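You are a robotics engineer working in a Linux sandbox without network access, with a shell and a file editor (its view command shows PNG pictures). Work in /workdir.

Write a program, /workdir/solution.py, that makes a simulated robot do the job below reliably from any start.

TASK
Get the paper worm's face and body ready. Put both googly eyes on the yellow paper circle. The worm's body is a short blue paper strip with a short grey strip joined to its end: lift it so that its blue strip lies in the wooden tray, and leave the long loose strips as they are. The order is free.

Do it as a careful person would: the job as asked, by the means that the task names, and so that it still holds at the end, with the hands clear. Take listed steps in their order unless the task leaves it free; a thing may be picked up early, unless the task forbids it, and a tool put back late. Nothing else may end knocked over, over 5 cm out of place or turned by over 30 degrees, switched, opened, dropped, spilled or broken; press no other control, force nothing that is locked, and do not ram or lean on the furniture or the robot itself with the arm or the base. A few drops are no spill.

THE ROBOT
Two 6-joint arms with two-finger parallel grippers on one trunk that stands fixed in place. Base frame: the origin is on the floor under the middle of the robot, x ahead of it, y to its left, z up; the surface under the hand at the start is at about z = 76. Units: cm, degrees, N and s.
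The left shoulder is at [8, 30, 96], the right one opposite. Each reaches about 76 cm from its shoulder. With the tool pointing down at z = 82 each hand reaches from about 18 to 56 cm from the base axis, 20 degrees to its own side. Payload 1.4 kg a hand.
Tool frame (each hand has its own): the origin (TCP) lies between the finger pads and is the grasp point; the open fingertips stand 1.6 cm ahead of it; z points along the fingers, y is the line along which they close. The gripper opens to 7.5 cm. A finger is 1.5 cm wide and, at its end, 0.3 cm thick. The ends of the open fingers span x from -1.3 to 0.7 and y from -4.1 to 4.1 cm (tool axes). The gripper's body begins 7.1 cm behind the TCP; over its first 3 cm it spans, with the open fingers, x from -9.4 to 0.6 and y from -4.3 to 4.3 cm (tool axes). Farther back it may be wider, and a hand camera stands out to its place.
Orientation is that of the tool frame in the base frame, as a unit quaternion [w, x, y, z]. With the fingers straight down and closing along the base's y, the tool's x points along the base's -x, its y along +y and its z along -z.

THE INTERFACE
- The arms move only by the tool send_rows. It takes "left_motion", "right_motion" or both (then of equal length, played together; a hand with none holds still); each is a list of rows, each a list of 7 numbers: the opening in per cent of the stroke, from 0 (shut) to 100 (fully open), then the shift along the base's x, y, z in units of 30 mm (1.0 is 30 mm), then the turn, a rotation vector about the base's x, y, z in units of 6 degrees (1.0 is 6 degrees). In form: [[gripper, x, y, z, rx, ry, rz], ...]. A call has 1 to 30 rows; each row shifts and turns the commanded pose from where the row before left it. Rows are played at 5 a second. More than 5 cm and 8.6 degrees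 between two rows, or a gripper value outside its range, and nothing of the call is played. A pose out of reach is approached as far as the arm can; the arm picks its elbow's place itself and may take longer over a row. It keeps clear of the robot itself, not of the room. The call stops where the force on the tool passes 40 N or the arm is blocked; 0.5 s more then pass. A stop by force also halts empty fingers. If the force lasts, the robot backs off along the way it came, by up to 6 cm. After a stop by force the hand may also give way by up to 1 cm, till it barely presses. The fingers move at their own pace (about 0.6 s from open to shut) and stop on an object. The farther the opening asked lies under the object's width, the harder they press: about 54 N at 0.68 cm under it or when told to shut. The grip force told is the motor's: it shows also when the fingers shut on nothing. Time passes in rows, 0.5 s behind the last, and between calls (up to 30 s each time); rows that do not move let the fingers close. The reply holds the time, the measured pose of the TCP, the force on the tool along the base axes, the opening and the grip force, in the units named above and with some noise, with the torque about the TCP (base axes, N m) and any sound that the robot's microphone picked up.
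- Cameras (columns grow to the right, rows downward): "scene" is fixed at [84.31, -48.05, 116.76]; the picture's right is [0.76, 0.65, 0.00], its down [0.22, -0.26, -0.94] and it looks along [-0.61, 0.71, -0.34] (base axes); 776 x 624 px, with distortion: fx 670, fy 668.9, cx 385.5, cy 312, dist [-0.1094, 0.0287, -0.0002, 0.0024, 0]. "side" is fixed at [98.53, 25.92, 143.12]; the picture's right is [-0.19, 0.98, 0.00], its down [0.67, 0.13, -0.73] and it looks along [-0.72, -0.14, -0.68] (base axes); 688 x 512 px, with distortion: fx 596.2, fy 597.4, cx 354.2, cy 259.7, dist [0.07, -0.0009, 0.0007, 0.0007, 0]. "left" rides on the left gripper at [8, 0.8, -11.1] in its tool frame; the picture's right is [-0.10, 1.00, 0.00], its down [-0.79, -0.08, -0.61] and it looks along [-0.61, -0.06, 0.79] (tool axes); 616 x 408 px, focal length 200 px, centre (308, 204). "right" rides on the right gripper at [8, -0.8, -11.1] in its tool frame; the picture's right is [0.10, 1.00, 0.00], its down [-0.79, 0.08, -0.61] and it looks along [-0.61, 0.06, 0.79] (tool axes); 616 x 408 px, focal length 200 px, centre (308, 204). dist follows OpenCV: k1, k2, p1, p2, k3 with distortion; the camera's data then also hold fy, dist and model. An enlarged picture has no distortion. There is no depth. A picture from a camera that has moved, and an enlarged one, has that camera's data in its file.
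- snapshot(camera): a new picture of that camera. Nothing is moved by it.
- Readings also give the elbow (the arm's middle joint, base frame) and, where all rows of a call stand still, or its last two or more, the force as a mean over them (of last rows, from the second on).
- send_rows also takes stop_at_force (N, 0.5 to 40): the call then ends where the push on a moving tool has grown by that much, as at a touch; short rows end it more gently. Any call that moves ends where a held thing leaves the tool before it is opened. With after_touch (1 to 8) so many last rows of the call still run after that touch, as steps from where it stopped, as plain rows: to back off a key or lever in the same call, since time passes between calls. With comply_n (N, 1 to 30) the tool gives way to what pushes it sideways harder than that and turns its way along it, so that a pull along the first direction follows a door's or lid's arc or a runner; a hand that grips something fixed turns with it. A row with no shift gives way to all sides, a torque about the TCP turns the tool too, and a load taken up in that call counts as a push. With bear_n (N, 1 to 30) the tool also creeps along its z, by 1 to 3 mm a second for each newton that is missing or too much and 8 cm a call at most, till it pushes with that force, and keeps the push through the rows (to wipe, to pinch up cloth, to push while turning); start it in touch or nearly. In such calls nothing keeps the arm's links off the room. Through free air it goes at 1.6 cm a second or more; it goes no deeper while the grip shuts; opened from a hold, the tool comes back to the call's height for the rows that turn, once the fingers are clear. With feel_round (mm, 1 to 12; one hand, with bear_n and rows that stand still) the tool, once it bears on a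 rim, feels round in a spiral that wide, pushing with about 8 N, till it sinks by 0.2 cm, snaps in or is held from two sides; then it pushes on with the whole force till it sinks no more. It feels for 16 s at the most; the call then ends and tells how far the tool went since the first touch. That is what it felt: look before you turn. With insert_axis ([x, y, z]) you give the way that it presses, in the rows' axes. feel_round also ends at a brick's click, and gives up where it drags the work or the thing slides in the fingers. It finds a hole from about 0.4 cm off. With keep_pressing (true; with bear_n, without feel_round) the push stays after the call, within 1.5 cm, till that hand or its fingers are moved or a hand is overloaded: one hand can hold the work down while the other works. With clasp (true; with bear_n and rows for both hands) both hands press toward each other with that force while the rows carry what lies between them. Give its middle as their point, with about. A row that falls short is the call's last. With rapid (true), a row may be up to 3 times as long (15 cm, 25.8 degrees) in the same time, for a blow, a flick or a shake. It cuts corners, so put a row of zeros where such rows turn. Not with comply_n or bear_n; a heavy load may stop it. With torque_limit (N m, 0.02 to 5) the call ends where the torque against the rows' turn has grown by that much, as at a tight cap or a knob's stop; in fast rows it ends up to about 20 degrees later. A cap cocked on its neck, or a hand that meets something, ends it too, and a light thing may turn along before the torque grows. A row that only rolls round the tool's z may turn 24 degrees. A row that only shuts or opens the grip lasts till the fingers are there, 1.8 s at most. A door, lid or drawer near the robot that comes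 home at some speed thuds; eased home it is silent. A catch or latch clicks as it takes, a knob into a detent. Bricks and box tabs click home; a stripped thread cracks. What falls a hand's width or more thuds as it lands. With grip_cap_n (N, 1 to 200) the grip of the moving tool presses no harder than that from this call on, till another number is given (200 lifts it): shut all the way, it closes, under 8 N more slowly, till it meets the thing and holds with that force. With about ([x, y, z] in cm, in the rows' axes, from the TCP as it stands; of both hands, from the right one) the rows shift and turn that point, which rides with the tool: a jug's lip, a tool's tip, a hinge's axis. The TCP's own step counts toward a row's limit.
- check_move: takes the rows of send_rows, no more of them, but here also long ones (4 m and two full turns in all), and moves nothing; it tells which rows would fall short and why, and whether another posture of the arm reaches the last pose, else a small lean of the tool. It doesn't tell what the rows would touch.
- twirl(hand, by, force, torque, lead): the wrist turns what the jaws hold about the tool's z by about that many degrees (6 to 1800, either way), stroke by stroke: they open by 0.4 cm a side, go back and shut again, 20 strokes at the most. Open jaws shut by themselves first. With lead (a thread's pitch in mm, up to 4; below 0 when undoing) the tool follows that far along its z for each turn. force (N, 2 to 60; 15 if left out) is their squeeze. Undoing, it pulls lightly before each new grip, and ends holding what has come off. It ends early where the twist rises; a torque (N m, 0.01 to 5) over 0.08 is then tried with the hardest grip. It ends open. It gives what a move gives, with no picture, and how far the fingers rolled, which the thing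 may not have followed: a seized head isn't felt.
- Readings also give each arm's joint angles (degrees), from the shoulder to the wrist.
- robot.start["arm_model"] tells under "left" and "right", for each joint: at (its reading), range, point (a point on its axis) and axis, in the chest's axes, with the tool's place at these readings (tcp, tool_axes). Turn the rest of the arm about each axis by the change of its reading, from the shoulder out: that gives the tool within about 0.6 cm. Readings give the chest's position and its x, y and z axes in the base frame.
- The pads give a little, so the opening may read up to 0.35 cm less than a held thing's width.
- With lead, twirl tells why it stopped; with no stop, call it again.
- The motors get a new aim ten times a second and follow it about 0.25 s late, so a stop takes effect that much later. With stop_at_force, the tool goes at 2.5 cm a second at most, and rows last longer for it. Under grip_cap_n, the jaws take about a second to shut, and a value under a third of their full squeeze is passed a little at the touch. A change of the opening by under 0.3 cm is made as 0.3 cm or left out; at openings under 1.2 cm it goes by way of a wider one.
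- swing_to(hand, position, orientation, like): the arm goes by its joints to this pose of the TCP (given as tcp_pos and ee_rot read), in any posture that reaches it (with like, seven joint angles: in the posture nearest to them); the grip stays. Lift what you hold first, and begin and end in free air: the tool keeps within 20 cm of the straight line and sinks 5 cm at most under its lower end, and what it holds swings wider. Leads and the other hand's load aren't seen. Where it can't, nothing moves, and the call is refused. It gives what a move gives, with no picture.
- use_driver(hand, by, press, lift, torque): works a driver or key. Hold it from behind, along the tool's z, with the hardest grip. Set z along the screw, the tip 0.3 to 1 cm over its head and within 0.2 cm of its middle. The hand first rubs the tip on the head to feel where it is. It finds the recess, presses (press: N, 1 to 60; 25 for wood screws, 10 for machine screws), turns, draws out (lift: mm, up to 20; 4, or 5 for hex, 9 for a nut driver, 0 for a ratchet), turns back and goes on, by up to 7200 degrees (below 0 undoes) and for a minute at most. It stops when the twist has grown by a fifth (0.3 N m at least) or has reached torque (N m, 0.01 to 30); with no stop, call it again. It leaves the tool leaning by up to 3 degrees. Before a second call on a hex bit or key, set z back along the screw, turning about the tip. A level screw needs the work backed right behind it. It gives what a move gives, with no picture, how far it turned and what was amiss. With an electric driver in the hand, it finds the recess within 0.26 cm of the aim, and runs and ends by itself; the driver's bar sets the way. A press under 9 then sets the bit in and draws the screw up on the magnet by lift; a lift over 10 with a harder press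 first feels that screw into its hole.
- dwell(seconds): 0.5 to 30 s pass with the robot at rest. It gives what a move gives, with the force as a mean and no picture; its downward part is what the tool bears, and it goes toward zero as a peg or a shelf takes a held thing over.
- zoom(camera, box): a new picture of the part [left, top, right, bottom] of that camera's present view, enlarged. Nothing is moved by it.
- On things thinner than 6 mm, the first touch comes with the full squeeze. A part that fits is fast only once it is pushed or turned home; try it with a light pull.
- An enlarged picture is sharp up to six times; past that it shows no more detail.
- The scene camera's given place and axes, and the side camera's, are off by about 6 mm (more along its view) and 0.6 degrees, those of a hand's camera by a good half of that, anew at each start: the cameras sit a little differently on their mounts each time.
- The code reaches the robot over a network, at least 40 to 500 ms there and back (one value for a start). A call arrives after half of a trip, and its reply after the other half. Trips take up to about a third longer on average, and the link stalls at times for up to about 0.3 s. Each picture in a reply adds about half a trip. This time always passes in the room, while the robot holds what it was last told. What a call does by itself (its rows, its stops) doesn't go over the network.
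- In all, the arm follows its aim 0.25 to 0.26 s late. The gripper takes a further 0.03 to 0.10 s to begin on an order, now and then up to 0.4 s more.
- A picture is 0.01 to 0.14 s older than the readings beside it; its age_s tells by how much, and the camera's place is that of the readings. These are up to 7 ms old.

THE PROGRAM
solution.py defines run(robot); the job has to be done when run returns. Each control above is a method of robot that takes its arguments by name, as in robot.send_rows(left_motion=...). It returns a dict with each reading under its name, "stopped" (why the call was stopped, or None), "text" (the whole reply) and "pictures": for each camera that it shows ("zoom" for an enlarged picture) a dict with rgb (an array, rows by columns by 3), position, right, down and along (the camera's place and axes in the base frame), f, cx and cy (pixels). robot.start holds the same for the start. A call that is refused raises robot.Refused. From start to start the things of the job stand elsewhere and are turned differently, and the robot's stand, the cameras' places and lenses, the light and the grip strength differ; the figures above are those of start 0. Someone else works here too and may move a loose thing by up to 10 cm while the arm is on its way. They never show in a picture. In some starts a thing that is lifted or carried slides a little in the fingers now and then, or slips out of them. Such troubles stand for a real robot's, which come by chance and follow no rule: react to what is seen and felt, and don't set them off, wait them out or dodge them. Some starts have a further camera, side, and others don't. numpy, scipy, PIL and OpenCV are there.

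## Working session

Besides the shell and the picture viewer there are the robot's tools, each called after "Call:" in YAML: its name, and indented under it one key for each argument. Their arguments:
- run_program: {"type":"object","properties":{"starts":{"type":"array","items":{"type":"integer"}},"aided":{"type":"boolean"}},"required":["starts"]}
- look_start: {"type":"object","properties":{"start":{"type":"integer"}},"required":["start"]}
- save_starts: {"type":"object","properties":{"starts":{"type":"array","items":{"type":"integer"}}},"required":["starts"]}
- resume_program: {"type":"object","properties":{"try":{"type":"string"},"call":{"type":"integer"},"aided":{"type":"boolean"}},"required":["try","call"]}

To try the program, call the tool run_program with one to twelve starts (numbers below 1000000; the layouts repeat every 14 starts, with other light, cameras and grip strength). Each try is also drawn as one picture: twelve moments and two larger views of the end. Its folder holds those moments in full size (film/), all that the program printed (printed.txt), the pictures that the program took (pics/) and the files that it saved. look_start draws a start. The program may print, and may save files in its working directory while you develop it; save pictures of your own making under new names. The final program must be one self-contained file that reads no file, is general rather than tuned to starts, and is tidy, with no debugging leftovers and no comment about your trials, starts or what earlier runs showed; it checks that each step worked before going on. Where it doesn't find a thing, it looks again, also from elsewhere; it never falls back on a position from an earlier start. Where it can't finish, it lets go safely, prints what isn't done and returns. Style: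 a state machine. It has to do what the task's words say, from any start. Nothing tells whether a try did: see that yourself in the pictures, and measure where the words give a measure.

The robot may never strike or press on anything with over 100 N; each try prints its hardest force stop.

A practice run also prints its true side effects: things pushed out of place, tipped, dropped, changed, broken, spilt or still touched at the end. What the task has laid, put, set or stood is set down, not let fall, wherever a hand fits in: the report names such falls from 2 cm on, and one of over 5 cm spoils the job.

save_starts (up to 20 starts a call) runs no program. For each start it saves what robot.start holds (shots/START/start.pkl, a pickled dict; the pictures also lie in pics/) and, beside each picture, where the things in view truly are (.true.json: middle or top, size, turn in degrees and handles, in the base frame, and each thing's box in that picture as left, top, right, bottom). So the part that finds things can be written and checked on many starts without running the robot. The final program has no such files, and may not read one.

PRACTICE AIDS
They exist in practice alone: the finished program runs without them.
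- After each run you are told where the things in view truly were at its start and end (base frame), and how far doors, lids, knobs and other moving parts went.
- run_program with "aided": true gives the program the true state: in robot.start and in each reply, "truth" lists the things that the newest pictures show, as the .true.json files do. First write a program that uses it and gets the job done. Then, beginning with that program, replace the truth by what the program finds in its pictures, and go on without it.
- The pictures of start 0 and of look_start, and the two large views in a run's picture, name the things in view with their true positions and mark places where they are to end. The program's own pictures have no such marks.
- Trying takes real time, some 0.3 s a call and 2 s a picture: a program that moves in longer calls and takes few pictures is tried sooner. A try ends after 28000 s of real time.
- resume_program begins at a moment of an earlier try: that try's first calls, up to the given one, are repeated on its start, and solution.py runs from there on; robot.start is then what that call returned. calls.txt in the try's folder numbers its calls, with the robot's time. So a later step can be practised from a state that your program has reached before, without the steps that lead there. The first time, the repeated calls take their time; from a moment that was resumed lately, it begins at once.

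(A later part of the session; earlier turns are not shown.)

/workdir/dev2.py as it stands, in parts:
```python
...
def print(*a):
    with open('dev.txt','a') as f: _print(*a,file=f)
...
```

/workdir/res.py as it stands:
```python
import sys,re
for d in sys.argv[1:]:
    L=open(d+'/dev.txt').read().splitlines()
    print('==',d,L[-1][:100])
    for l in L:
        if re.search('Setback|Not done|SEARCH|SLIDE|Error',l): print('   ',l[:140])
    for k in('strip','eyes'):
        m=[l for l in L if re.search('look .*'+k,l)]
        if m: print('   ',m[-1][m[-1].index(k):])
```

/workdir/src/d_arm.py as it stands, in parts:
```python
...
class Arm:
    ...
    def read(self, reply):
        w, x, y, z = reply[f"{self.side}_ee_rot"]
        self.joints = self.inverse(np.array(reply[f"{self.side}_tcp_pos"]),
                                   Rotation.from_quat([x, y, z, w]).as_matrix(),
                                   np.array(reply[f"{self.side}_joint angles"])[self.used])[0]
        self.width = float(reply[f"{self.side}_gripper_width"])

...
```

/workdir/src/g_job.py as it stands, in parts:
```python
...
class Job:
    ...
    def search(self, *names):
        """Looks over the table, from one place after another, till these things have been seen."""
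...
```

Call:
run_program:
  starts: [42,43,44,46,47,50]
  aided: true

```text
start 42: the program ran to its end; ended at 332 s after 205 calls; force stops 0; side effects: eye tipped; face disc was pushed out of place; eye is still touched; face disc is still touched; picture: runs/023_start42/film.png
truly, at the start (base frame, cm): googly eye middle [34.0, 2.0, 76.2], turned -90.0 degrees; paper circle middle [43.0, -2.0, 76.0], its own corners [[41.1, -0.1, 76.0], [41.1, -3.9, 76.0], [44.9, -3.9, 76.0], [44.9, -0.1, 76.0]], 100% lying open; googly eye middle [34.0, -6.0, 76.2], turned -90.0 degrees; folded paper strip middle [64.4, 11.8, 76.4], its own corners [[53.7, 9.1, 76.0], [68.9, 11.1, 76.2], [72.1, 14.5, 76.3], [53.6, 11.8, 76.1]], 94% lying open; wooden tray top [34.0, 26.2, 76.5], turned 87.0 degrees; wooden tray middle [34.0, 26.2, 77.2], turned 87.0 degrees; pen cap middle [54.7, 45.5, 76.6], turned -171.0 degrees; paper strip middle [68.8, 25.9, 76.1], its own corners [[83.7, 24.6, 76.2], [54.4, 29.6, 76.2], [53.9, 26.9, 76.1], [83.2, 22.1, 76.1]], 100% lying open; paper strip middle [69.1, 26.8, 76.1], its own corners [[84.0, 27.8, 76.3], [54.3, 28.1, 76.1], [54.3, 25.5, 76.1], [84.0, 25.6, 76.2]], 100% lying open; folded paper strip middle [71.0, 18.8, 76.5], its own corners [[70.7, 27.1, 76.3], [68.8, 10.9, 76.2], [71.8, 14.5, 76.3], [74.1, 29.4, 76.1]], 94% lying open; paper strip middle [69.2, 29.6, 76.0], its own corners [[84.1, 30.7, 76.1], [54.3, 30.9, 76.1], [54.3, 28.3, 76.1], [84.0, 28.1, 76.1]], 100% lying open; paper strip middle [69.2, 32.2, 76.1], its own corners [[84.0, 33.1, 76.1], [54.3, 33.5, 76.2], [54.3, 31.0, 76.2], [84.1, 30.9, 76.1]], 100% lying open; paper strip middle [68.6, 33.2, 76.1], its own corners [[83.0, 36.2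, 76.1], [53.7, 32.5, 76.1], [54.2, 29.9, 76.3], [83.6, 33.6, 76.0]], 100% lying open; paper strip middle [68.6, 35.0, 76.1], its own corners [[82.4, 39.8, 76.1], [54.0, 32.7, 76.1], [54.7, 30.2, 76.0], [83.1, 37.2, 76.1]], 100% lying open; glue cap middle [64.0, -22.0, 83.4], turned -90.0 degrees; felt pen middle [53.8, 50.9, 76.6], turned -171.0 degrees
truly, at the end (base frame, cm): googly eye middle [37.2, -8.6, 76.2], turned -71.0 degrees; paper circle middle [29.8, -30.7, 113.6], its own corners [[29.8, -29.6, 111.3], [28.1, -32.2, 112.8], [30.4, -31.2, 115.4], [31.2, -29.5, 114.8]], 43% lying open; googly eye middle [30.1, -30.8, 115.0], turned -155.0 degrees; folded paper strip middle [34.7, 24.2, 77.5], its own corners [[28.2, 33.1, 76.5], [35.8, 19.7, 77.4], [40.0, 18.0, 78.4], [30.7, 34.2, 76.6]], 96% lying open; wooden tray top [34.0, 26.2, 76.5], turned 87.0 degrees; wooden tray middle [34.0, 26.2, 77.2], turned 87.0 degrees; folded paper strip middle [43.5, 20.7, 77.9], its own corners [[50.9, 24.1, 76.8], [35.6, 19.8, 77.4], [39.9, 18.3, 78.3], [54.2, 21.7, 76.1]], 93% lying open
truly, parts that move: peg's sprung half turns from 0 (shut) to 14 (open) degrees: -0 at the start, -0 to -0 on the way, -0 at the end; glue stick knob turns from 0 (shut) to 360 (open) degrees: -0 at the start, -0 to -0 on the way, -0 at the end

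start 43: the program ran to its end; ended at 171 s after 107 calls; force stops 0; side effects: none; picture: runs/023_start43/film.png
truly, at the start (base frame, cm): googly eye middle [29.0, 2.0, 76.2], turned -90.0 degrees; paper circle middle [38.0, -2.0, 76.0], its own corners [[36.1, -0.1, 76.0], [36.1, -3.9, 76.0], [39.9, -3.9, 76.0], [39.9, -0.1, 76.0]], 100% lying open; googly eye middle [29.0, -6.0, 76.2], turned -90.0 degrees; folded paper strip middle [59.4, 11.8, 76.4], its own corners [[48.7, 9.1, 76.0], [63.9, 11.1, 76.2], [67.1, 14.5, 76.3], [48.6, 11.8, 76.1]], 94% lying open; wooden tray top [37.1, 18.4, 76.5], turned -3.0 degrees; wooden tray middle [37.1, 18.4, 77.2], turned -3.0 degrees; glue cap middle [59.0, -22.0, 83.4], turned -90.0 degrees; glue stick middle [59.0, -22.0, 80.3], turned -90.0 degrees; glue stick knob middle [59.0, -22.0, 76.6], turned to -0.0 degrees (shut 0.0, open 360.0); paper strip middle [63.7, -4.6, 76.1], its own corners [[73.0, 7.2, 76.1], [52.8, -14.6, 76.1], [54.6, -16.4, 76.1], [74.8, 5.5, 76.1]], 100% lying open; paper slip middle [51.5, -42.0, 76.0], its own corners [[47.4, -37.0, 76.0], [48.2, -47.5, 76.0], [55.5, -47.0, 76.0], [54.8, -36.5, 76.0]], 100% lying open; paper strip middle [63.8, 25.9, 76.1], its own corners [[78.7, 24.6, 76.2], [49.4, 29.6, 76.2], [48.9, 26.9, 76.1], [78.2, 22.1, 76.1]], 100% lying open; paper strip middle [68.6, -6.6, 76.1], its own corners [[76.6, 6.1, 76.3], [58.6, -17.6, 76.2], [60.6, -19.2, 76.1], [78.7, 4.4, 76.0]], 100% lying open; folded paper strip middle [66.0, 18.8, 76.5], its own corners [[65.7, 27.1, 76.3], [63.8, 10.9, 76.2], [66.8, 14.5, 76.3], [69.1, 29.4, 76.1]], 94% lying open; paper strip middle [64.1, 26.8, 76.1], its own corners [[79.0, 27.8, 76.3], [49.3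, 28.1, 76.1], [49.3, 25.5, 76.1], [79.0, 25.6, 76.2]], 100% lying open; jar cap middle [71.3, -8.6, 79.4], turned -90.0 degrees
truly, at the end (base frame, cm): googly eye middle [37.2, -1.3, 76.2], turned -81.0 degrees; paper circle middle [37.9, -1.9, 76.0], its own corners [[36.1, 0.0, 76.0], [36.0, -3.8, 76.0], [39.8, -3.9, 76.0], [39.9, -0.1, 76.0]], 100% lying open; googly eye middle [38.7, -2.7, 76.2], turned -69.0 degrees; folded paper strip middle [37.2, 17.5, 77.0], its own corners [[27.9, 23.3, 76.5], [40.0, 13.8, 76.6], [44.5, 13.7, 77.7], [29.8, 25.3, 76.6]], 97% lying open; wooden tray top [37.1, 18.4, 76.5], turned -3.0 degrees; wooden tray middle [37.1, 18.4, 77.2], turned -3.0 degrees; folded paper strip middle [46.7, 17.4, 77.7], its own corners [[52.4, 23.1, 77.0], [39.7, 13.8, 76.5], [44.3, 13.9, 77.6], [56.2, 22.0, 76.1]], 94% lying open; glue cap middle [59.0, -22.0, 83.4], turned -90.0 degrees
truly, parts that move: glue stick knob turns from 0 (shut) to 360 (open) degrees: -0 at the start, -0 to -0 on the way, -0 at the end; peg's sprung half turns from 0 (shut) to 14 (open) degrees: -0 at the start, -0 to -0 on the way, -0 at the end

start 44: the program ran to its end; ended at 164 s after 99 calls; force stops 0; side effects: none; picture: runs/023_start44/film.png
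truly, at the start (base frame, cm): googly eye middle [29.0, 7.0, 76.2], turned -90.0 degrees; paper circle middle [38.0, 3.0, 76.0], its own corners [[36.1, 4.9, 76.0], [36.1, 1.1, 76.0], [39.9, 1.1, 76.0], [39.9, 4.9, 76.0]], 100% lying open; googly eye middle [29.0, -1.0, 76.2], turned -90.0 degrees; folded paper strip middle [59.4, 16.8, 76.4], its own corners [[48.7, 14.1, 76.0], [63.9, 16.1, 76.2], [67.1, 19.5, 76.3], [48.6, 16.8, 76.1]], 94% lying open; wooden tray top [28.8, 21.6, 76.5], turned 92.0 degrees; wooden tray middle [28.8, 21.6, 77.2], turned 92.0 degrees; pen cap middle [49.7, 50.5, 76.6], turned -171.0 degrees; glue cap middle [59.0, -17.0, 83.4], turned -90.0 degrees; paper strip middle [63.8, 30.9, 76.1], its own corners [[78.7, 29.6, 76.2], [49.4, 34.6, 76.2], [49.0, 31.9, 76.1], [78.2, 27.1, 76.1]], 100% lying open; paper strip middle [64.1, 31.8, 76.1], its own corners [[79.0, 32.8, 76.3], [49.3, 33.1, 76.1], [49.3, 30.5, 76.1], [79.0, 30.6, 76.2]], 100% lying open; glue stick middle [59.0, -17.0, 80.3], turned -90.0 degrees; paper strip middle [64.2, 34.6, 76.0], its own corners [[79.1, 35.7, 76.1], [49.3, 35.9, 76.1], [49.3, 33.3, 76.1], [79.0, 33.1, 76.1]], 100% lying open; folded paper strip middle [66.0, 23.8, 76.5], its own corners [[65.7, 32.1, 76.3], [63.8, 15.9, 76.2], [66.8, 19.5, 76.3], [69.1, 34.4, 76.1]], 94% lying open; paper strip middle [64.2, 37.2, 76.1], its own corners [[79.0, 38.1, 76.1], [49.3, 38.5, 76.2], [49.3, 36.0, 76.2], [79.1, 35.9, 76.1]], 100% lying open; paper strip middle [63.6, 38.2, 76.1], its own corners [[78.0, 41.2, 76.1], [48.7, 37.5, 76.1], [49.2, 34.9, 76.3], [78.6, 38.6, 76.0]], 100% lying open; paper strip middle [63.6, 40.0, 76.1], its own corners [[77.5, 44.8, 76.1], [49.0, 37.7, 76.1], [49.7, 35.2,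 76.0], [78.1, 42.2, 76.1]], 100% lying open
truly, at the end (base frame, cm): googly eye middle [36.6, 3.1, 76.2], turned -90.0 degrees; paper circle middle [37.4, 2.3, 76.0], its own corners [[35.5, 4.2, 76.0], [35.5, 0.4, 76.0], [39.3, 0.4, 76.0], [39.3, 4.2, 76.0]], 100% lying open; googly eye middle [38.1, 2.0, 76.2], turned -82.0 degrees; folded paper strip middle [29.1, 19.9, 77.5], its own corners [[22.1, 28.3, 76.5], [30.5, 15.4, 77.8], [34.8, 14.0, 78.4], [24.5, 29.6, 76.6]], 96% lying open; wooden tray top [28.8, 21.6, 76.5], turned 92.0 degrees; wooden tray middle [28.8, 21.6, 77.2], turned 92.0 degrees; folded paper strip middle [38.2, 16.9, 78.0], its own corners [[45.4, 20.7, 76.8], [30.2, 15.5, 77.7], [34.7, 14.3, 78.3], [48.8, 18.6, 76.0]], 94% lying open
truly, parts that move: peg's sprung half turns from 0 (shut) to 14 (open) degrees: -0 at the start, -0 to -0 on the way, -0 at the end; glue stick knob turns from 0 (shut) to 360 (open) degrees: -0 at the start, -0 to -0 on the way, -0 at the end

start 46: the program ran to its end; ended at 171 s after 104 calls; force stops 0; side effects: none; picture: runs/023_start46/film.png
truly, at the start (base frame, cm): googly eye middle [39.0, 7.0, 76.2], turned -90.0 degrees; paper circle middle [48.0, 3.0, 76.0], its own corners [[46.1, 4.9, 76.0], [46.1, 1.1, 76.0], [49.9, 1.1, 76.0], [49.9, 4.9, 76.0]], 100% lying open; googly eye middle [39.0, -1.0, 76.2], turned -90.0 degrees; folded paper strip middle [69.4, 16.8, 76.4], its own corners [[58.7, 14.1, 76.0], [73.9, 16.1, 76.2], [77.1, 19.4, 76.3], [58.6, 16.8, 76.1]], 94% lying open; wooden tray top [47.0, 19.4, 76.5], turned -165.0 degrees; wooden tray middle [47.0, 19.4, 77.2], turned -165.0 degrees; glue cap middle [69.0, -17.0, 83.4], turned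 -90.0 degrees; glue stick middle [69.0, -17.0, 80.3], turned -90.0 degrees; glue stick knob middle [69.0, -17.0, 76.6], turned to -0.0 degrees (shut 0.0, open 360.0); pen cap middle [59.7, 50.5, 76.6], turned -171.0 degrees; paper slip middle [61.5, -37.0, 76.0], its own corners [[57.4, -32.0, 76.0], [58.2, -42.5, 76.0], [65.5, -42.0, 76.0], [64.8, -31.5, 76.0]], 100% lying open
truly, at the end (base frame, cm): googly eye middle [47.8, 2.6, 76.2], turned -58.0 degrees; paper circle middle [48.2, 2.2, 76.0], its own corners [[46.3, 4.1, 76.0], [46.4, 0.3, 76.0], [50.2, 0.4, 76.0], [50.1, 4.2, 76.0]], 100% lying open; googly eye middle [49.8, 1.8, 76.2], turned -109.0 degrees; folded paper strip middle [48.1, 19.3, 77.1], its own corners [[37.1, 20.0, 76.5], [52.4, 17.4, 76.6], [56.2, 19.5, 78.1], [37.8, 22.6, 76.6]], 96% lying open; wooden tray top [47.0, 19.4, 76.5], turned -165.0 degrees; wooden tray middle [47.0, 19.4, 77.2], turned -165.0 degrees
truly, parts that move: glue stick knob turns from 0 (shut) to 360 (open) degrees: -0 at the start, -0 to -0 on the way, -0 at the end; peg's sprung half turns from 0 (shut) to 14 (open) degrees: -0 at the start, -0 to -0 on the way, -0 at the end

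start 47: the program ran to its end; ended at 187 s after 107 calls; force stops 0; side effects: none; picture: runs/023_start47/film.png
truly, at the start (base frame, cm): googly eye middle [29.0, 12.0, 76.2], turned -90.0 degrees; paper circle middle [38.0, 8.0, 76.0], its own corners [[36.1, 9.9, 76.0], [36.1, 6.1, 76.0], [39.9, 6.1, 76.0], [39.9, 9.9, 76.0]], 100% lying open; googly eye middle [29.0, 4.0, 76.2], turned -90.0 degrees; folded paper strip middle [59.4, 21.8, 76.4], its own corners [[48.7, 19.1, 76.0], [63.9, 21.1, 76.2], [67.1, 24.5, 76.3], [48.6, 21.8, 76.1]], 94% lying open; wooden tray top [36.1, 25.2, 76.5], turned 170.0 degrees; wooden tray middle [36.1, 25.2, 77.2], turned 170.0 degrees; glue cap middle [59.0, -12.0, 83.4], turned -90.0 degrees; glue stick middle [59.0, -12.0, 80.3], turned -90.0 degrees; pen cap middle [49.7, 55.5, 76.6], turned -171.0 degrees; glue stick knob middle [59.0, -12.0, 76.6], turned to -0.0 degrees (shut 0.0, open 360.0); paper strip middle [63.8, 35.9, 76.1], its own corners [[78.7, 34.6, 76.2], [49.4, 39.6, 76.2], [49.0, 36.9, 76.1], [78.2, 32.1, 76.1]], 100% lying open; paper strip middle [64.1, 36.8, 76.1], its own corners [[79.0, 37.8, 76.3], [49.3, 38.1, 76.1], [49.3, 35.5, 76.1], [79.0, 35.6, 76.2]], 100% lying open; paper strip middle [63.7, 5.4, 76.1], its own corners [[73.0, 17.2, 76.1], [52.8, -4.6, 76.1], [54.6, -6.4, 76.1], [74.8, 15.5, 76.1]], 100% lying open; paper strip middle [64.2, 39.6, 76.0], its own corners [[79.1, 40.7, 76.1], [49.3, 40.9, 76.1], [49.3, 38.3, 76.1], [79.0, 38.1, 76.1]], 100% lying open; paper strip middle [64.2, 42.2, 76.1], its own corners [[79.0, 43.1, 76.1], [49.3, 43.5, 76.2], [49.3, 41.0, 76.2], [79.1, 40.9, 76.1]], 100% lying open; paper strip middle [63.6, 43.2, 76.1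], its own corners [[78.0, 46.2, 76.1], [48.7, 42.5, 76.1], [49.2, 39.9, 76.3], [78.6, 43.6, 76.0]], 100% lying open
truly, at the end (base frame, cm): googly eye middle [36.6, 9.0, 76.2], turned -78.0 degrees; paper circle middle [37.8, 8.3, 76.0], its own corners [[35.9, 10.1, 76.0], [36.0, 6.3, 76.0], [39.8, 6.4, 76.0], [39.7, 10.2, 76.0]], 100% lying open; googly eye middle [38.6, 8.0, 76.2], turned -70.0 degrees; folded paper strip middle [36.9, 24.3, 77.1], its own corners [[27.5, 30.1, 76.5], [39.7, 20.6, 76.6], [44.1, 20.5, 78.1], [29.4, 32.1, 76.6]], 97% lying open; wooden tray top [36.1, 25.2, 76.5], turned 170.0 degrees; wooden tray middle [36.1, 25.2, 77.2], turned 170.0 degrees; folded paper strip middle [46.5, 24.3, 77.8], its own corners [[52.3, 29.8, 76.9], [39.5, 20.6, 76.5], [43.9, 20.8, 77.9], [56.1, 28.6, 76.2]], 91% lying open
truly, parts that move: glue stick knob turns from 0 (shut) to 360 (open) degrees: -0 at the start, -0 to -0 on the way, -0 at the end; peg's sprung half turns from 0 (shut) to 14 (open) degrees: -0 at the start, -0 to -0 on the way, -0 at the end

start 50: the program ran to its end; ended at 209 s after 115 calls; force stops 0; side effects: none; picture: runs/023_start50/film.png
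truly, at the start (base frame, cm): googly eye middle [34.0, 12.0, 76.2], turned -90.0 degrees; paper circle middle [43.0, 8.0, 76.0], its own corners [[41.1, 9.9, 76.0], [41.1, 6.1, 76.0], [44.9, 6.1, 76.0], [44.9, 9.9, 76.0]], 100% lying open; googly eye middle [34.0, 4.0, 76.2], turned -90.0 degrees; folded paper strip middle [64.4, 21.8, 76.4], its own corners [[53.7, 19.1, 76.0], [68.9, 21.1, 76.2], [72.1, 24.5, 76.3], [53.6, 21.8, 76.1]], 94% lying open; wooden tray top [42.2, 37.1, 76.5], turned 9.0 degrees; wooden tray middle [42.2, 37.1, 77.2], turned 9.0 degrees; glue cap middle [64.0, -12.0, 83.4], turned -90.0 degrees; glue stick middle [64.0, -12.0, 80.3], turned -90.0 degrees; glue stick knob middle [64.0, -12.0, 76.6], turned to -0.0 degrees (shut 0.0, open 360.0); pen cap middle [54.7, 55.5, 76.6], turned -171.0 degrees
truly, at the end (base frame, cm): googly eye middle [43.8, 7.6, 76.2], turned -91.0 degrees; paper circle middle [42.8, 8.1, 76.0], its own corners [[40.9, 10.0, 76.0], [40.9, 6.2, 76.0], [44.7, 6.2, 76.0], [44.7, 10.0, 76.0]], 100% lying open; googly eye middle [41.9, 8.9, 76.2], turned -80.0 degrees; folded paper strip middle [43.0, 36.7, 77.1], its own corners [[32.3, 39.3, 76.5], [46.9, 34.1, 76.6], [51.1, 35.5, 78.0], [33.4, 41.8, 76.6]], 96% lying open; wooden tray top [42.2, 37.1, 76.5], turned 9.0 degrees; wooden tray middle [42.2, 37.1, 77.2], turned 9.0 degrees
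truly, parts that move: glue stick knob turns from 0 (shut) to 360 (open) degrees: -0 at the start, -0 to -0 on the way, -0 at the end; peg's sprung half turns from 0 (shut) to 14 (open) degrees: -0 at the start, -0 to -0 on the way, -0 at the end
```

```bash
cd /workdir && python res.py runs/023_* | cut -c1-170; cat runs/023_start42/dev.txt | cut -c1-170 | sed -n '30,140p'
```

```text
== runs/023_start42 cpu 20 done {'body'} {'body': 4, 'slides': 0, 'eyes': 24, ('eyes', 'missed'): 4}
    Setback-mimic body [-6.51 -2.53]
    Setback in pinch_body: the body is not where it was
    Setback-mimic tray [-0.51 -8.48]
    Setback-mimic eye [0.93 4.43]
    Setback in grasp_eye: the eye is not where it was
    Setback-mimic circle [-1.11  4.27]
    Setback in grasp_eye: the fingers hold no eye
    123 201.0 SEARCH eyes
    Setback in inspect_face: not found: eyes
    143 232.8 SEARCH eyes
    Setback in inspect_face: not found: eyes
    163 267.7 SEARCH eyes
    Setback in inspect_face: not found: eyes
    181 294.6 SEARCH eyes
    Setback in inspect_face: not found: eyes
    Not done: the eyes are not both seen to lie on the circle.
    strip [[6.6, 6.2, 76.5], [-6.4, -2.1, 77.4], [-7.9, -6.4, 78.4], [7.8, 3.7, 76.6]] z77.5 0.96
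    eyes [[7.4, 22.1, -37.4], [0.3, -0.1, 1.4]] C err [16.04 30.05]
== runs/023_start43 cpu 8 done {'body', 'eyes'} {'body': 4, 'slides': 0, 'eyes': 4}
    Setback-mimic body [ 6.82 -6.02]
    Setback in pinch_body: the body is not where it was
    Setback-mimic tray [ 0.59 -8.7 ]
    Setback-mimic eye [-3.42 -3.96]
    Setback in grasp_eye: the eye is not where it was
    Setback-mimic circle [-0.11 -7.61]
    strip [[-9.4, 4.4, 76.5], [3.1, -4.4, 76.6], [7.6, -4.3, 77.7], [-7.7, 6.5, 76.6]] z77.0 0.97
    eyes [[-0.7, 0.6, 0.2], [0.8, -0.8, 0.2]] C err [0.13 0.08]
== runs/023_start44 cpu 7 done {'eyes', 'body'} {'body': 4, 'slides': 0, 'eyes': 4}
    Setback-mimic body [-5.07  3.81]
    Setback in pinch_body: the body is not where it was
    Setback-mimic tray [8.51 1.63]
    Setback-mimic eye [ 6.46 -2.06]
    Setback in grasp_eye: the eye is not where it was
    Setback-mimic circle [-3.77 -2.54]
    strip [[6.9, 6.5, 76.5], [-6.3, -1.5, 77.8], [-7.8, -5.7, 78.4], [8.1, 4.0, 76.6]] z77.5 0.96
    eyes [[-0.8, 0.8, 0.2], [0.7, -0.3, 0.2]] C err [0.65 0.27]
== runs/023_start46 cpu 9 done {'eyes', 'body'} {'body': 4, 'slides': 0, 'eyes': 4, ('eyes', 'missed'): 1}
    Setback-mimic body [ 0.64 -3.27]
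    Setback in pinch_body: the body is not where it was
    Setback-mimic tray [6.8 4.2]
    Setback-mimic eye [ 2.31 -7.35]
    Setback in grasp_eye: the eye is not where it was
    Setback-mimic circle [2.17 4.27]
     73 122.2 SEARCH eyes
    strip [[9.4, -3.1, 76.5], [-4.7, 3.3, 76.6], [-8.9, 2.3, 78.1], [8.1, -5.5, 76.6]] z77.1 0.96
    eyes [[-0.4, 0.4, 0.2], [1.6, -0.4, 0.2]] C err [-0.2   0.67]
== runs/023_start47 cpu 7 done {'body', 'eyes'} {'body': 4, 'slides': 0, 'eyes': 4}
    Setback-mimic body [3.1  1.52]
    Setback in pinch_body: the body is not where it was
    Setback-mimic tray [-4.72  1.47]
    Setback-mimic eye [-2.79 -4.18]
    Setback in grasp_eye: the eye is not where it was
    Setback-mimic circle [-7.77 -2.1 ]
    strip [[9.3, -3.3, 76.5], [-4.3, 3.9, 76.6], [-8.7, 3.2, 78.1], [7.8, -5.6, 76.6]] z77.1 0.97
    eyes [[-1.2, 0.7, 0.2], [0.8, -0.3, 0.2]] C err [-0.14 -0.05]
== runs/023_start50 cpu 7 done {'body', 'eyes'} {'body': 4, 'slides': 0, 'eyes': 4}
    Setback-mimic body [ 2.04 -2.39]
    Setback in pinch_body: the body is not where it was
    Setback-mimic tray [-7.6   3.44]
    Setback-mimic eye [-4.41  3.93]
    Setback in grasp_eye: the eye is not where it was
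    Setback-mimic circle [ 0.11 -5.1 ]
    strip [[-9.4, 3.7, 76.5], [4.2, -3.7, 76.6], [8.5, -3.0, 78.0], [-8.0, 6.0, 76.6]] z77.1 0.96
    eyes [[1.0, -0.5, 0.2], [-0.9, 0.8, 0.2]] C err [ 0.29 -0.19]
 29  43.8   drag err [0.33 0.03 0.11] [ 0.41 -1.17  1.8 ] [7.4, 2.0, -1.0]
 30  46.4   opening 0.0 -> 0.17 12.1
Setback-mimic tray [-0.51 -8.48]
    lifted [[79.0, 79.9, 80.4, 80.4], [77.3, 79.8, 80.3, 76.1]]
 32  48.8 LAY_BODY
            lay left 1 24 65 goal [ 33.08  17.95 288.38] slant 27
            lay left 1 24 65 goal [ 33.08  17.95 288.38] slant 27
 34  55.0   look left [] strip [[-0.2, 2.1, 81.9], [-14.3, -2.1, 80.1], [-16.1, -6.3, 80.3], [-0.0, 0.1, 83.7]] z81.9 0.73
 35  55.0   look side ['circle', 'tray'] strip [[-0.2, 2.1, 81.8], [-14.3, -2.0, 80.1], [-16.1, -6.3, 80.3], [-0.1, 0.1, 83.7]] z81.9 0.74
            lay left 1 24 65 goal [ 33.6   26.45 294.57] slant 27
 37  57.6   look left ['tray'] strip [[7.9, 3.2, 81.6], [-5.6, -2.3, 79.6], [-7.2, -6.6, 80.1], [8.4, 1.1, 83.4]] z81.6 0.75
 40  63.1   opening 2.2 -> 2.16 0.0
 41  65.3 INSPECT_BODY
 44  69.5   look left ['circle', 'tray'] strip [[6.6, 6.2, 76.5], [-6.4, -2.1, 77.4], [-7.9, -6.4, 78.4], [7.8, 3.7, 76.6]] z77.5 0.96
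            body seen [ 33.54  25.73 -60.03] in tray [-0.71  0.11] -148 joint z 78.7 over -0.62
 44  69.5 INSPECT_FACE
 47  74.3   look left ['circle'] eyes [[-9.0, 4.0, 0.2], [-9.0, -4.0, 0.2]] C err [-0.15 -0.18]
            eyes seen [array([-9.31, -4.08]), array([-9.2 ,  4.22])]
 48  74.3   look side ['circle', 'tray'] eyes [[-9.0, 4.0, 0.2], [-9.0, -4.0, 0.2]] C err [-0.17 -0.24]
Setback-mimic eye [0.93 4.43]
 48  74.3 GRASP_EYE
 51  78.6   look left ['circle'] eyes [[-9.0, 4.0, 0.2], [-9.0, -4.0, 0.2]] C err [-0.15 -0.25]
            eyes seen [array([-9.24, -4.1 ]), array([-9.24,  4.29])]
Setback in grasp_eye: the eye is not where it was
 51  78.6 RECOVER
 52  80.6 INSPECT_FACE
 54  83.3   look left ['circle'] eyes [[-9.0, 4.0, 0.2], [-9.0, -4.0, 0.2]] C err [-0.14 -0.25]
            eyes seen [array([-9.18,  4.25]), array([-9.29, -4.04])]
 55  83.3   look side ['circle', 'tray'] eyes [[-9.0, 4.0, 0.2], [-9.0, -4.0, 0.2]] C err [-0.17 -0.29]
 55  83.3 GRASP_EYE
 58  87.2   look left [] eyes [[-9.0, 4.0, 0.2], [-9.0, -4.0, 0.2]] C err [-0.16 -0.29]
            eyes seen [array([-9.18,  4.28])]
 60  90.9   touch left dz -0.05 xy [-0.2   0.08] at [33.59  2.07 77.6 ] rot [ 0.2  0.1 -0. ] [0.5, -0.9, 5.0]
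 61  90.9   look left [] eyes [[-9.0, 4.0, 0.2], [-9.0, -4.0, 0.2]] C err [-0.17 -0.29]
            eyes seen [array([-9.14,  4.17])]
 62  94.0   opening 0.0 -> 1.39 14.1
Setback-mimic circle [-1.11  4.27]
 63  95.8 PLACE_EYE
 65 100.1   look left ['circle'] eyes [[-2.0, 4.8, 1.2], [-9.0, -4.0, 0.2]] C err [-0.09 -0.1 ]
 67 103.9   look left ['circle'] eyes [[-0.4, 0.6, 1.2], [-9.0, -4.0, 0.2]] C err [-0.2  -0.16]
 72 110.2   touch left dz 0.24 xy [ 0.03 -0.07] at [41.74 -1.24 77.59] rot [-0.  -0.2 -0.4] [-0.9, 0.2, 4.5]
 74 112.9   opening 2.4 -> 2.4 0.1
 75 115.1 INSPECT_FACE
 79 118.5   look left ['circle'] eyes [[-0.6, 0.5, 0.2], [-8.7, -3.6, 0.2]] C err [0.08 0.22]
            eyes seen [array([-0.61,  0.5 ]), array([-9.01, -3.68])]
 80 118.5   look side ['circle', 'tray'] eyes [[-0.6, 0.5, 0.2], [-8.7, -3.6, 0.2]] C err [-0.17 -0.12]
 80 118.5 GRASP_EYE
 85 130.1   look right ['circle', 'tray'] eyes [[-0.6, 0.5, 0.2], [-8.7, -3.6, 0.2]] C err [-0.23 -0.12]
            eyes seen [array([-8.9 , -3.57]), array([-0.75,  0.65])]
 87 133.7   touch right dz -0.09 xy [-0.14 -0.15] at [33.49 -6.15 77.6 ] rot [-0.2  0.4  0. ] [0.0, 0.4, 5.1]
 88 133.7   look right [] eyes [[-0.6, 0.5, 0.2], [-8.7, -3.6, 0.2]] C err [-0.22 -0.13]
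            eyes seen [array([-0.81,  0.67]), array([-9.01, -3.59])]
 89 137.2   opening 0.0 -> 1.42 12.8
 90 138.9 PLACE_EYE
 92 144.4   look right ['circle'] eyes [[-0.6, 0.5, 0.2], [1.6, -0.9, 1.5]] C err [-0.22 -0.13]
 97 150.9   touch right dz 0.28 xy [0.18 0.02] at [43.44 -3.34 77.6 ] rot [ 0.3 -0.3 -0.1] [-0.5, -1.3, 6.3]
 99 153.4   opening 2.4 -> 2.4 0.0
100 155.6 INSPECT_FACE
104 161.0   look right ['circle', 'tray'] eyes [[-0.6, 0.5, 0.2], [1.5, -1.1, 0.2]] C err [-0.25 -0.19]
            eyes seen [array([-0.51,  0.32]), array([ 1.61, -1.11])]
104 161.0 GRASP_EYE
108 166.4   look right ['circle'] eyes [[-0.6, 0.5, 0.2], [1.5, -1.1, 0.2]] C err [-0.24 -0.2 ]
            eyes seen [array([ 1.63, -1.14]), array([-0.55,  0.42])]
110 170.1   touch right dz 0.32 xy [0.02 0.01] at [43.99 -3.73 77.6 ] rot [0.2 0.2 0.1] [4.7, 2.8, 6.5]
111 170.1   look right ['circle'] eyes [[-0.6, 0.5, 0.2], [1.5, -1.1, 0.2]] C err [-0.24 -0.2 ]
            eyes seen [array([ 1.64, -1.11]), array([-0.62,  0.52])]
112 173.7   opening 0.0 -> 0.36 13.6
Setback in grasp_eye: the fingers hold no eye
113 178.7 RECOVER
118 193.1   opening 2.4 -> 2.33 0.1
120 197.0 INSPECT_FACE
123 201.0   look right ['circle', 'tray'] eyes [[-6.4, -6.4, -6.1], [1.0, 0.7, 0.8]] C err [2.31 1.57]
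            eyes seen []
123 201.0 SEARCH eyes
124 201.0   look side ['tray'] eyes [[-6.4, -6.4, -6.1], [1.0, 0.7, 0.8]] C err [2.31 1.55]
            eyes seen []
            body seen [ 33.25  25.29 -64.45] in tray [-0.99  0.4 ] -152 joint z 76.4 over 0.11
125 201.0   look scene ['tray'] eyes [[-6.4, -6.4, -6.1], [1.0, 0.7, 0.9]] C err [2.31 1.55]
            eyes seen [array([-9.14, -8.32])]
            body seen [ 33.56  25.47 -60.88] in tray [-0.82  0.08] -148 joint z 78.0 over -0.33
128 206.5   look right ['tray'] eyes [[-3.1, -9.4, -19.4], [-0.3, 0.8, 1.0]] C err [ 5.59 -1.45]
            eyes seen []
130 209.3   look right ['tray'] eyes [[0.5, -26.6, -16.1], [-0.1, 0.7, 1.2]] C err [  9.14 -18.64]
            eyes seen []
            body seen [ 33.63  25.2  -60.61] in tray [-1.07 -0.02] -148 joint z 78.7 over 0.17
132 212.3   look right ['tray'] eyes [[-14.1, -13.1, -15.4], [0.1, 0.6, 1.2]] C err [-5.46 -5.16]
            eyes seen []
            body seen [ 33.78  25.4  -60.11] in tray [-0.86 -0.17] -147 joint z 78.0 over -0.25
134 215.5   look right ['tray'] eyes [[0.8, 6.0, -21.1], [1.2, 0.3, 0.7]] C err [ 9.44 13.93]
            eyes seen [array([-9.07, -8.31])]
            body seen [ 33.78  25.34 -59.12] in tray [-0.92 -0.18] -146 joint z 78.1 over -0.10
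137 222.0   look left [] eyes [[7.9, 22.3, -37.9], [0.6, 0.1, 1.2]] C err [16.54 30.23]
            eyes seen []
139 226.1   look left [] eyes [[7.9, 22.3, -37.9], [0.6, 0.1, 1.2]] C err [16.54 30.23]
            eyes seen []
141 229.1   look left [] eyes [[7.9, 22.3, -37.9], [0.6, 0.1, 1.2]] C err [16.54 30.23]
            eyes seen []
143 232.8   look left ['tray'] eyes [[7.9, 22.3, -37.9], [0.6, 0.1, 1.2]] C err [16.54 30.24]
            eyes seen []
            body seen [ 33.4   25.58 -60.54] in tray [-0.69  0.2 ] -148 joint z 79.0 over -0.55
Setback in inspect_face: not found: eyes
143 232.8 RECOVER
143 232.8 INSPECT_FACE
143 232.8 SEARCH eyes
144 232.8   look side ['tray'] eyes [[7.9, 22.3, -37.9], [0.6, 0.1, 1.2]] C err [16.53 30.23]
            eyes seen [array([-9.02, -8.26])]
            body seen [ 33.21  25.26 -64.5 ] in tray [-0.99  0.38] -152 joint z 76.4 over 0.10
145 232.8   look scene ['tray'] eyes [[7.9, 22.3, -37.9], [0.6, 0.1, 1.2]] C err [16.55 30.24]
            eyes seen [array([-9.09, -8.36])]
            body seen [ 33.54  25.44 -60.83] in tray [-0.83  0.06] -148 joint z 78.0 over -0.31
147 236.3   look left [] eyes [[7.9, 22.3, -37.9], [0.6, 0.1, 1.2]] C err [16.55 30.24]
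```

View /workdir/runs/023_start42/film.png

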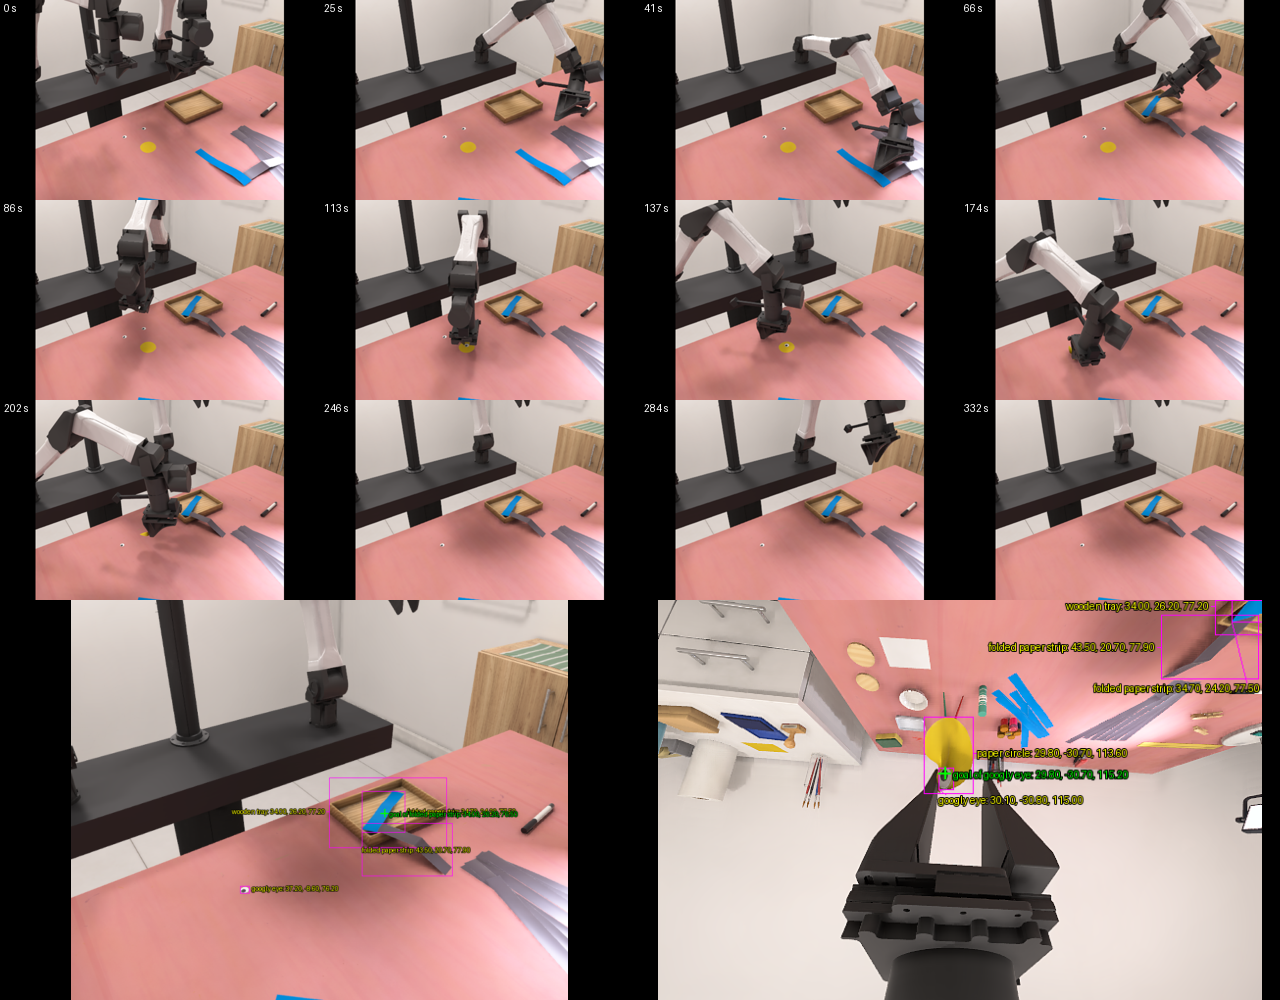

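```bash
cd /workdir && cat > pe.py <<'E'
import sys,re,ast,numpy as np
for d in sys.argv[1:]:
    L=open(d+'/dev.txt').read().splitlines();o=[];st=0
    for l in L:
        if 'PLACE_EYE' in l: st=1;hov=None
        m=re.search(r'look (left|right) .* eyes (\[\[.*\]\]) C err \[(.*)\]',l)
        if st==1 and m: hov=np.array(ast.literal_eval(m.group(2)));ce=np.array(m.group(3).split(),float)
        t=re.search(r'touch (\w+) dz (\S+) xy \[(.*?)\]',l)
        if st==1 and t: st=2;xy=np.array(t.group(3).split(),float);dz=float(t.group(2))
        elif st==2 and m and hov is not None:
            e=np.array(ast.literal_eval(m.group(2)));i=int(np.argmax(hov[:,2]))
            j=int(np.argmin(np.linalg.norm(e[:,:2]-hov[i,:2],axis=1)))
            o.append(f'hover {hov[i,:2]} xy {xy} -> {e[j,:2]} r={np.linalg.norm(e[j,:2]):.2f}');st=0
            last=e
    print(d[5:],' | '.join(o),'gap %.2f'%np.linalg.norm(last[0,:2]-last[-1,:2]) if o else '')
E
python pe.py runs/02[123]_* runs/019_*
```

```text
021_start1008 hover [-0.7  0.4] xy [-0.12  0.06] -> [-0.6  1. ] r=1.17 | hover [ 0.6 -0.7] xy [0.03 0.06] -> [ 0.8 -1.1] r=1.36 gap 2.56
021_start1010 hover [-0.8  0.4] xy [ 0.12 -0.08] -> [-0.8  0.7] r=1.06 | hover [ 1.1 -1.3] xy [ 0.03 -0.02] -> [ 0.8 -0.8] r=1.13 gap 2.13
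021_start1011 hover [-0.7  0.1] xy [-0.05 -0.03] -> [-0.5  0.6] r=0.78 | hover [ 1.  -1.2] xy [ 0.02 -0.11] -> [ 0.8 -1. ] r=1.28 gap 2.13
021_start1013 hover [-0.7  0.3] xy [-0.1   0.02] -> [-0.8  0.6] r=1.00 | hover [ 1. -1.] xy [-0.04 -0.02] -> [ 0.7 -0.5] r=0.86 gap 1.78
021_start1015 hover [-0.6 -0.5] xy [0.16 0.06] -> [-1.1 -0.9] r=1.42 | hover [1.  0.8] xy [-0.02  0.05] -> [0.5 0.5] r=0.71 gap 2.08
021_start1016 hover [-1.   0.4] xy [-0.14 -0.11] -> [-1.   0.6] r=1.17 | hover [ 1.1 -0.5] xy [ 0.   -0.03] -> [ 0.8 -0.4] r=0.89 gap 2.06
021_start1017 hover [-1.   0.6] xy [-0.04  0.02] -> [-0.8  0.7] r=1.06 | hover [ 1.  -0.8] xy [-0.02  0.01] -> [ 0.5 -0.3] r=0.58 gap 1.70
021_start1018 hover [-0.5  0.4] xy [ 0.09 -0.05] -> [-0.6  0.6] r=0.85 | hover [ 1.2 -0.9] xy [ 0.04 -0.1 ] -> [ 1.1 -0.9] r=1.42 gap 2.27
021_start1019 hover [-1.3  0.9] xy [ 0.06 -0.06] -> [-0.9  0.7] r=1.14 | hover [ 1.2 -0.7] xy [-0.29  0.12] -> [ 1.  -0.8] r=1.28 gap 2.48
021_start1020 hover [-0.7  0.5] xy [0.   0.01] -> [-1.  1.] r=1.41 | hover [ 0.6 -0.7] xy [-0.14  0.09] -> [ 0.4 -0.5] r=0.64 gap 2.00
021_start1021 hover [-0.5  0.9] xy [-0.12  0.03] -> [-0.5  0.9] r=1.03 | hover [ 0.2 -0.9] xy [ 0.   -0.14] -> [ 0.7 -0.8] r=1.06 gap 2.20
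022_start1020 hover [-0.9  0.8] xy [ 0.04 -0.05] -> [-0.8  0.8] r=1.13 | hover [ 0.9 -1.1] xy [-0.25  0.22] -> [ 0.7 -0.7] r=0.99 gap 2.14
022_start1021 hover [-0.2  1. ] xy [-0.02 -0.04] -> [-0.2  1.1] r=1.12 | hover [ 0. -1.] xy [-0.05 -0.16] -> [ 0.2 -1.1] r=1.12 gap 2.22
022_start20027 hover [-0.9  0.2] xy [-0.17 -0.03] -> [-1.1 -0.6] r=1.25 | hover [1.7 1. ] xy [-0.04  0.03] -> [1.4 0.7] r=1.57 gap 2.68
022_start20028 hover [-3.5  1.2] xy [-0.06 -0.05] -> [-3.5  1.2] r=3.70 | hover [-1.   0.4] xy [0.03 0.06] -> [-1.   0.7] r=1.22 | hover [ 1.2 -0.7] xy [-0.02  0.01] -> [ 1.  -0.6] r=1.17 gap 2.39
022_start20030 hover [-0.8  0.8] xy [ 0.   -0.03] -> [-0.8  1. ] r=1.28 | hover [ 0.8 -0.8] xy [-0.17  0.  ] -> [ 0.6 -0.7] r=0.92 gap 2.22
022_start20031 hover [-1.3  0.5] xy [ 0.15 -0.06] -> [-1.2  0.8] r=1.44 | hover [ 1.  -0.7] xy [-0.13 -0.  ] -> [ 0.9 -0.6] r=1.08 gap 2.42
023_start42 hover [-0.4  0.6] xy [ 0.03 -0.07] -> [-0.6  0.5] r=0.78 | hover [ 1.6 -0.9] xy [0.18 0.02] -> [ 1.5 -1.1] r=1.86 gap 2.64
023_start43 hover [-0.9  0.5] xy [0.07 0.02] -> [-0.8  0.6] r=1.00 | hover [ 0.9 -1.2] xy [ 0.01 -0.04] -> [ 0.8 -0.8] r=1.13 gap 2.05
023_start44 hover [-0.8  0.3] xy [-0.07  0.01] -> [-0.9  0.6] r=1.08 | hover [ 1.  -0.9] xy [-0.14  0.05] -> [ 0.7 -0.3] r=0.76 gap 1.86
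023_start46 hover [-0.9  0.9] xy [ 0.3  -0.32] -> [-0.5  0.2] r=0.54 | hover [ 1.2 -0.8] xy [ 0.14 -0.1 ] -> [ 1.6 -0.4] r=1.65 gap 2.15
023_start47 hover [-0.6  0.8] xy [-0.25  0.2 ] -> [-1.2  0.7] r=1.39 | hover [ 0.9 -0.7] xy [0.05 0.08] -> [ 0.8 -0.3] r=0.85 gap 2.24
023_start50 hover [-1.2  0.8] xy [-0.01  0.11] -> [-1.   0.6] r=1.17 | hover [ 1.3 -0.8] xy [-0.13  0.04] -> [ 1.  -0.5] r=1.12 gap 2.30
019_start28 hover [-1.   0.2] xy [-0.04  0.04] -> [-1.   0.6] r=1.17 | hover [ 0.9 -0.3] xy [-0.13 -0.11] -> [ 0.7 -0.6] r=0.92 gap 2.20
019_start29 hover [-0.8  0.7] xy [-0.05 -0.11] -> [-0.8  0.9] r=1.20 | hover [ 0.9 -1. ] xy [0.01 0.04] -> [ 0.9 -0.8] r=1.20 gap 2.41
019_start30 hover [-0.8  0.4] xy [-0.01  0.  ] -> [-0.7  0.7] r=0.99 | hover [ 1.  -1.1] xy [ 0.03 -0.08] -> [ 0.5 -0.6] r=0.78 gap 1.84
019_start31 hover [-0.7  0.5] xy [ 0.02 -0.  ] -> [-0.6  0.5] r=0.78 | hover [ 1.3 -1.4] xy [ 0.04 -0.05] -> [ 1.  -1.1] r=1.49 gap 2.33
019_start32 hover [-1.   0.5] xy [-0.26 -0.05] -> [-0.9  0.7] r=1.14 | hover [ 0.7 -0.8] xy [-0.04  0.01] -> [ 1.1 -0.4] r=1.17 gap 2.30
019_start33 hover [-1.   0.5] xy [0.04 0.02] -> [-0.9  0.8] r=1.20 | hover [ 0.5 -0.5] xy [ 0.24 -0.12] -> [ 0.9 -0.8] r=1.20 gap 2.41
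019_start34 hover [-0.5 -0.1] xy [-0.   -0.15] -> [-0.1  0.5] r=0.51 | hover [ 1.  -1.4] xy [-0.08 -0.06] -> [ 0.7 -1.7] r=1.84 gap 2.28
019_start35 hover [-0.5 -0.5] xy [-0.03 -0.01] -> [-1.  -0.7] r=1.22 | hover [1.2 0.9] xy [0.04 0.04] -> [1.2 0.7] r=1.39 gap 2.64
019_start36 hover [-0.9  0.5] xy [ 0.05 -0.13] -> [-1.   0.7] r=1.22 | hover [ 0.9 -0.5] xy [-0.08 -0.04] -> [ 0.7 -0.5] r=0.86 gap 2.08
019_start37 hover [-0.4  0.4] xy [-0.05 -0.09] -> [-0.9  0.5] r=1.03 | hover [ 1.2 -0.4] xy [-0.2   0.05] -> [ 0.7 -0.4] r=0.81 gap 1.80
019_start38 hover [-0.8  0.4] xy [-0.01 -0.14] -> [-0.9  0.7] r=1.14 | hover [ 0.7 -0.9] xy [-0.39  0.15] -> [ 0.5 -0.3] r=0.58 gap 1.63
019_start39 hover [-1.   0.5] xy [-0.03  0.05] -> [-0.9  0.7] r=1.14 | hover [ 0.6 -0.7] xy [-0.11 -0.05] -> [ 0.9 -0.7] r=1.14 gap 2.27
```

```bash
cd /workdir && ls runs/023_start42/pics | sed -n '20,40p' | tr '\n' ' '; grep -n snapshot runs/023_start42/calls.txt | sed -n '14,32p' | cut -c1-80 | tr '\n' ';'
```

```text
016_left.png 020_left.json 020_left.png 024_left.json 024_left.png 031_left.json 031_left.png 039_side.json 039_side.png 042_left.json 042_left.png 043_side.json 043_side.png 045_left.json 045_left.png 054_left.json 054_left.png 058_left.json 058_left.png 059_side.json 059_side.png 44:44 69.5 s snapshot;47:47 74.3 s snapshot;48:48 74.5 s snapshot;51:51 78.7 s snapshot;54:54 83.3 s snapshot;55:55 83.5 s snapshot;58:58 87.3 s snapshot;61:61 91.0 s snapshot;65:65 100.1 s snapshot;67:67 104.0 s snapshot;79:79 118.5 s snapshot;80:80 118.8 s snapshot;85:85 130.1 s snapshot;88:88 133.7 s snapshot;92:92 144.4 s snapshot;104:104 161.1 s snapshot;108:108 166.4 s snapshot;111:111 170.2 s snapshot;123:123 201.0 s snapshot;
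```

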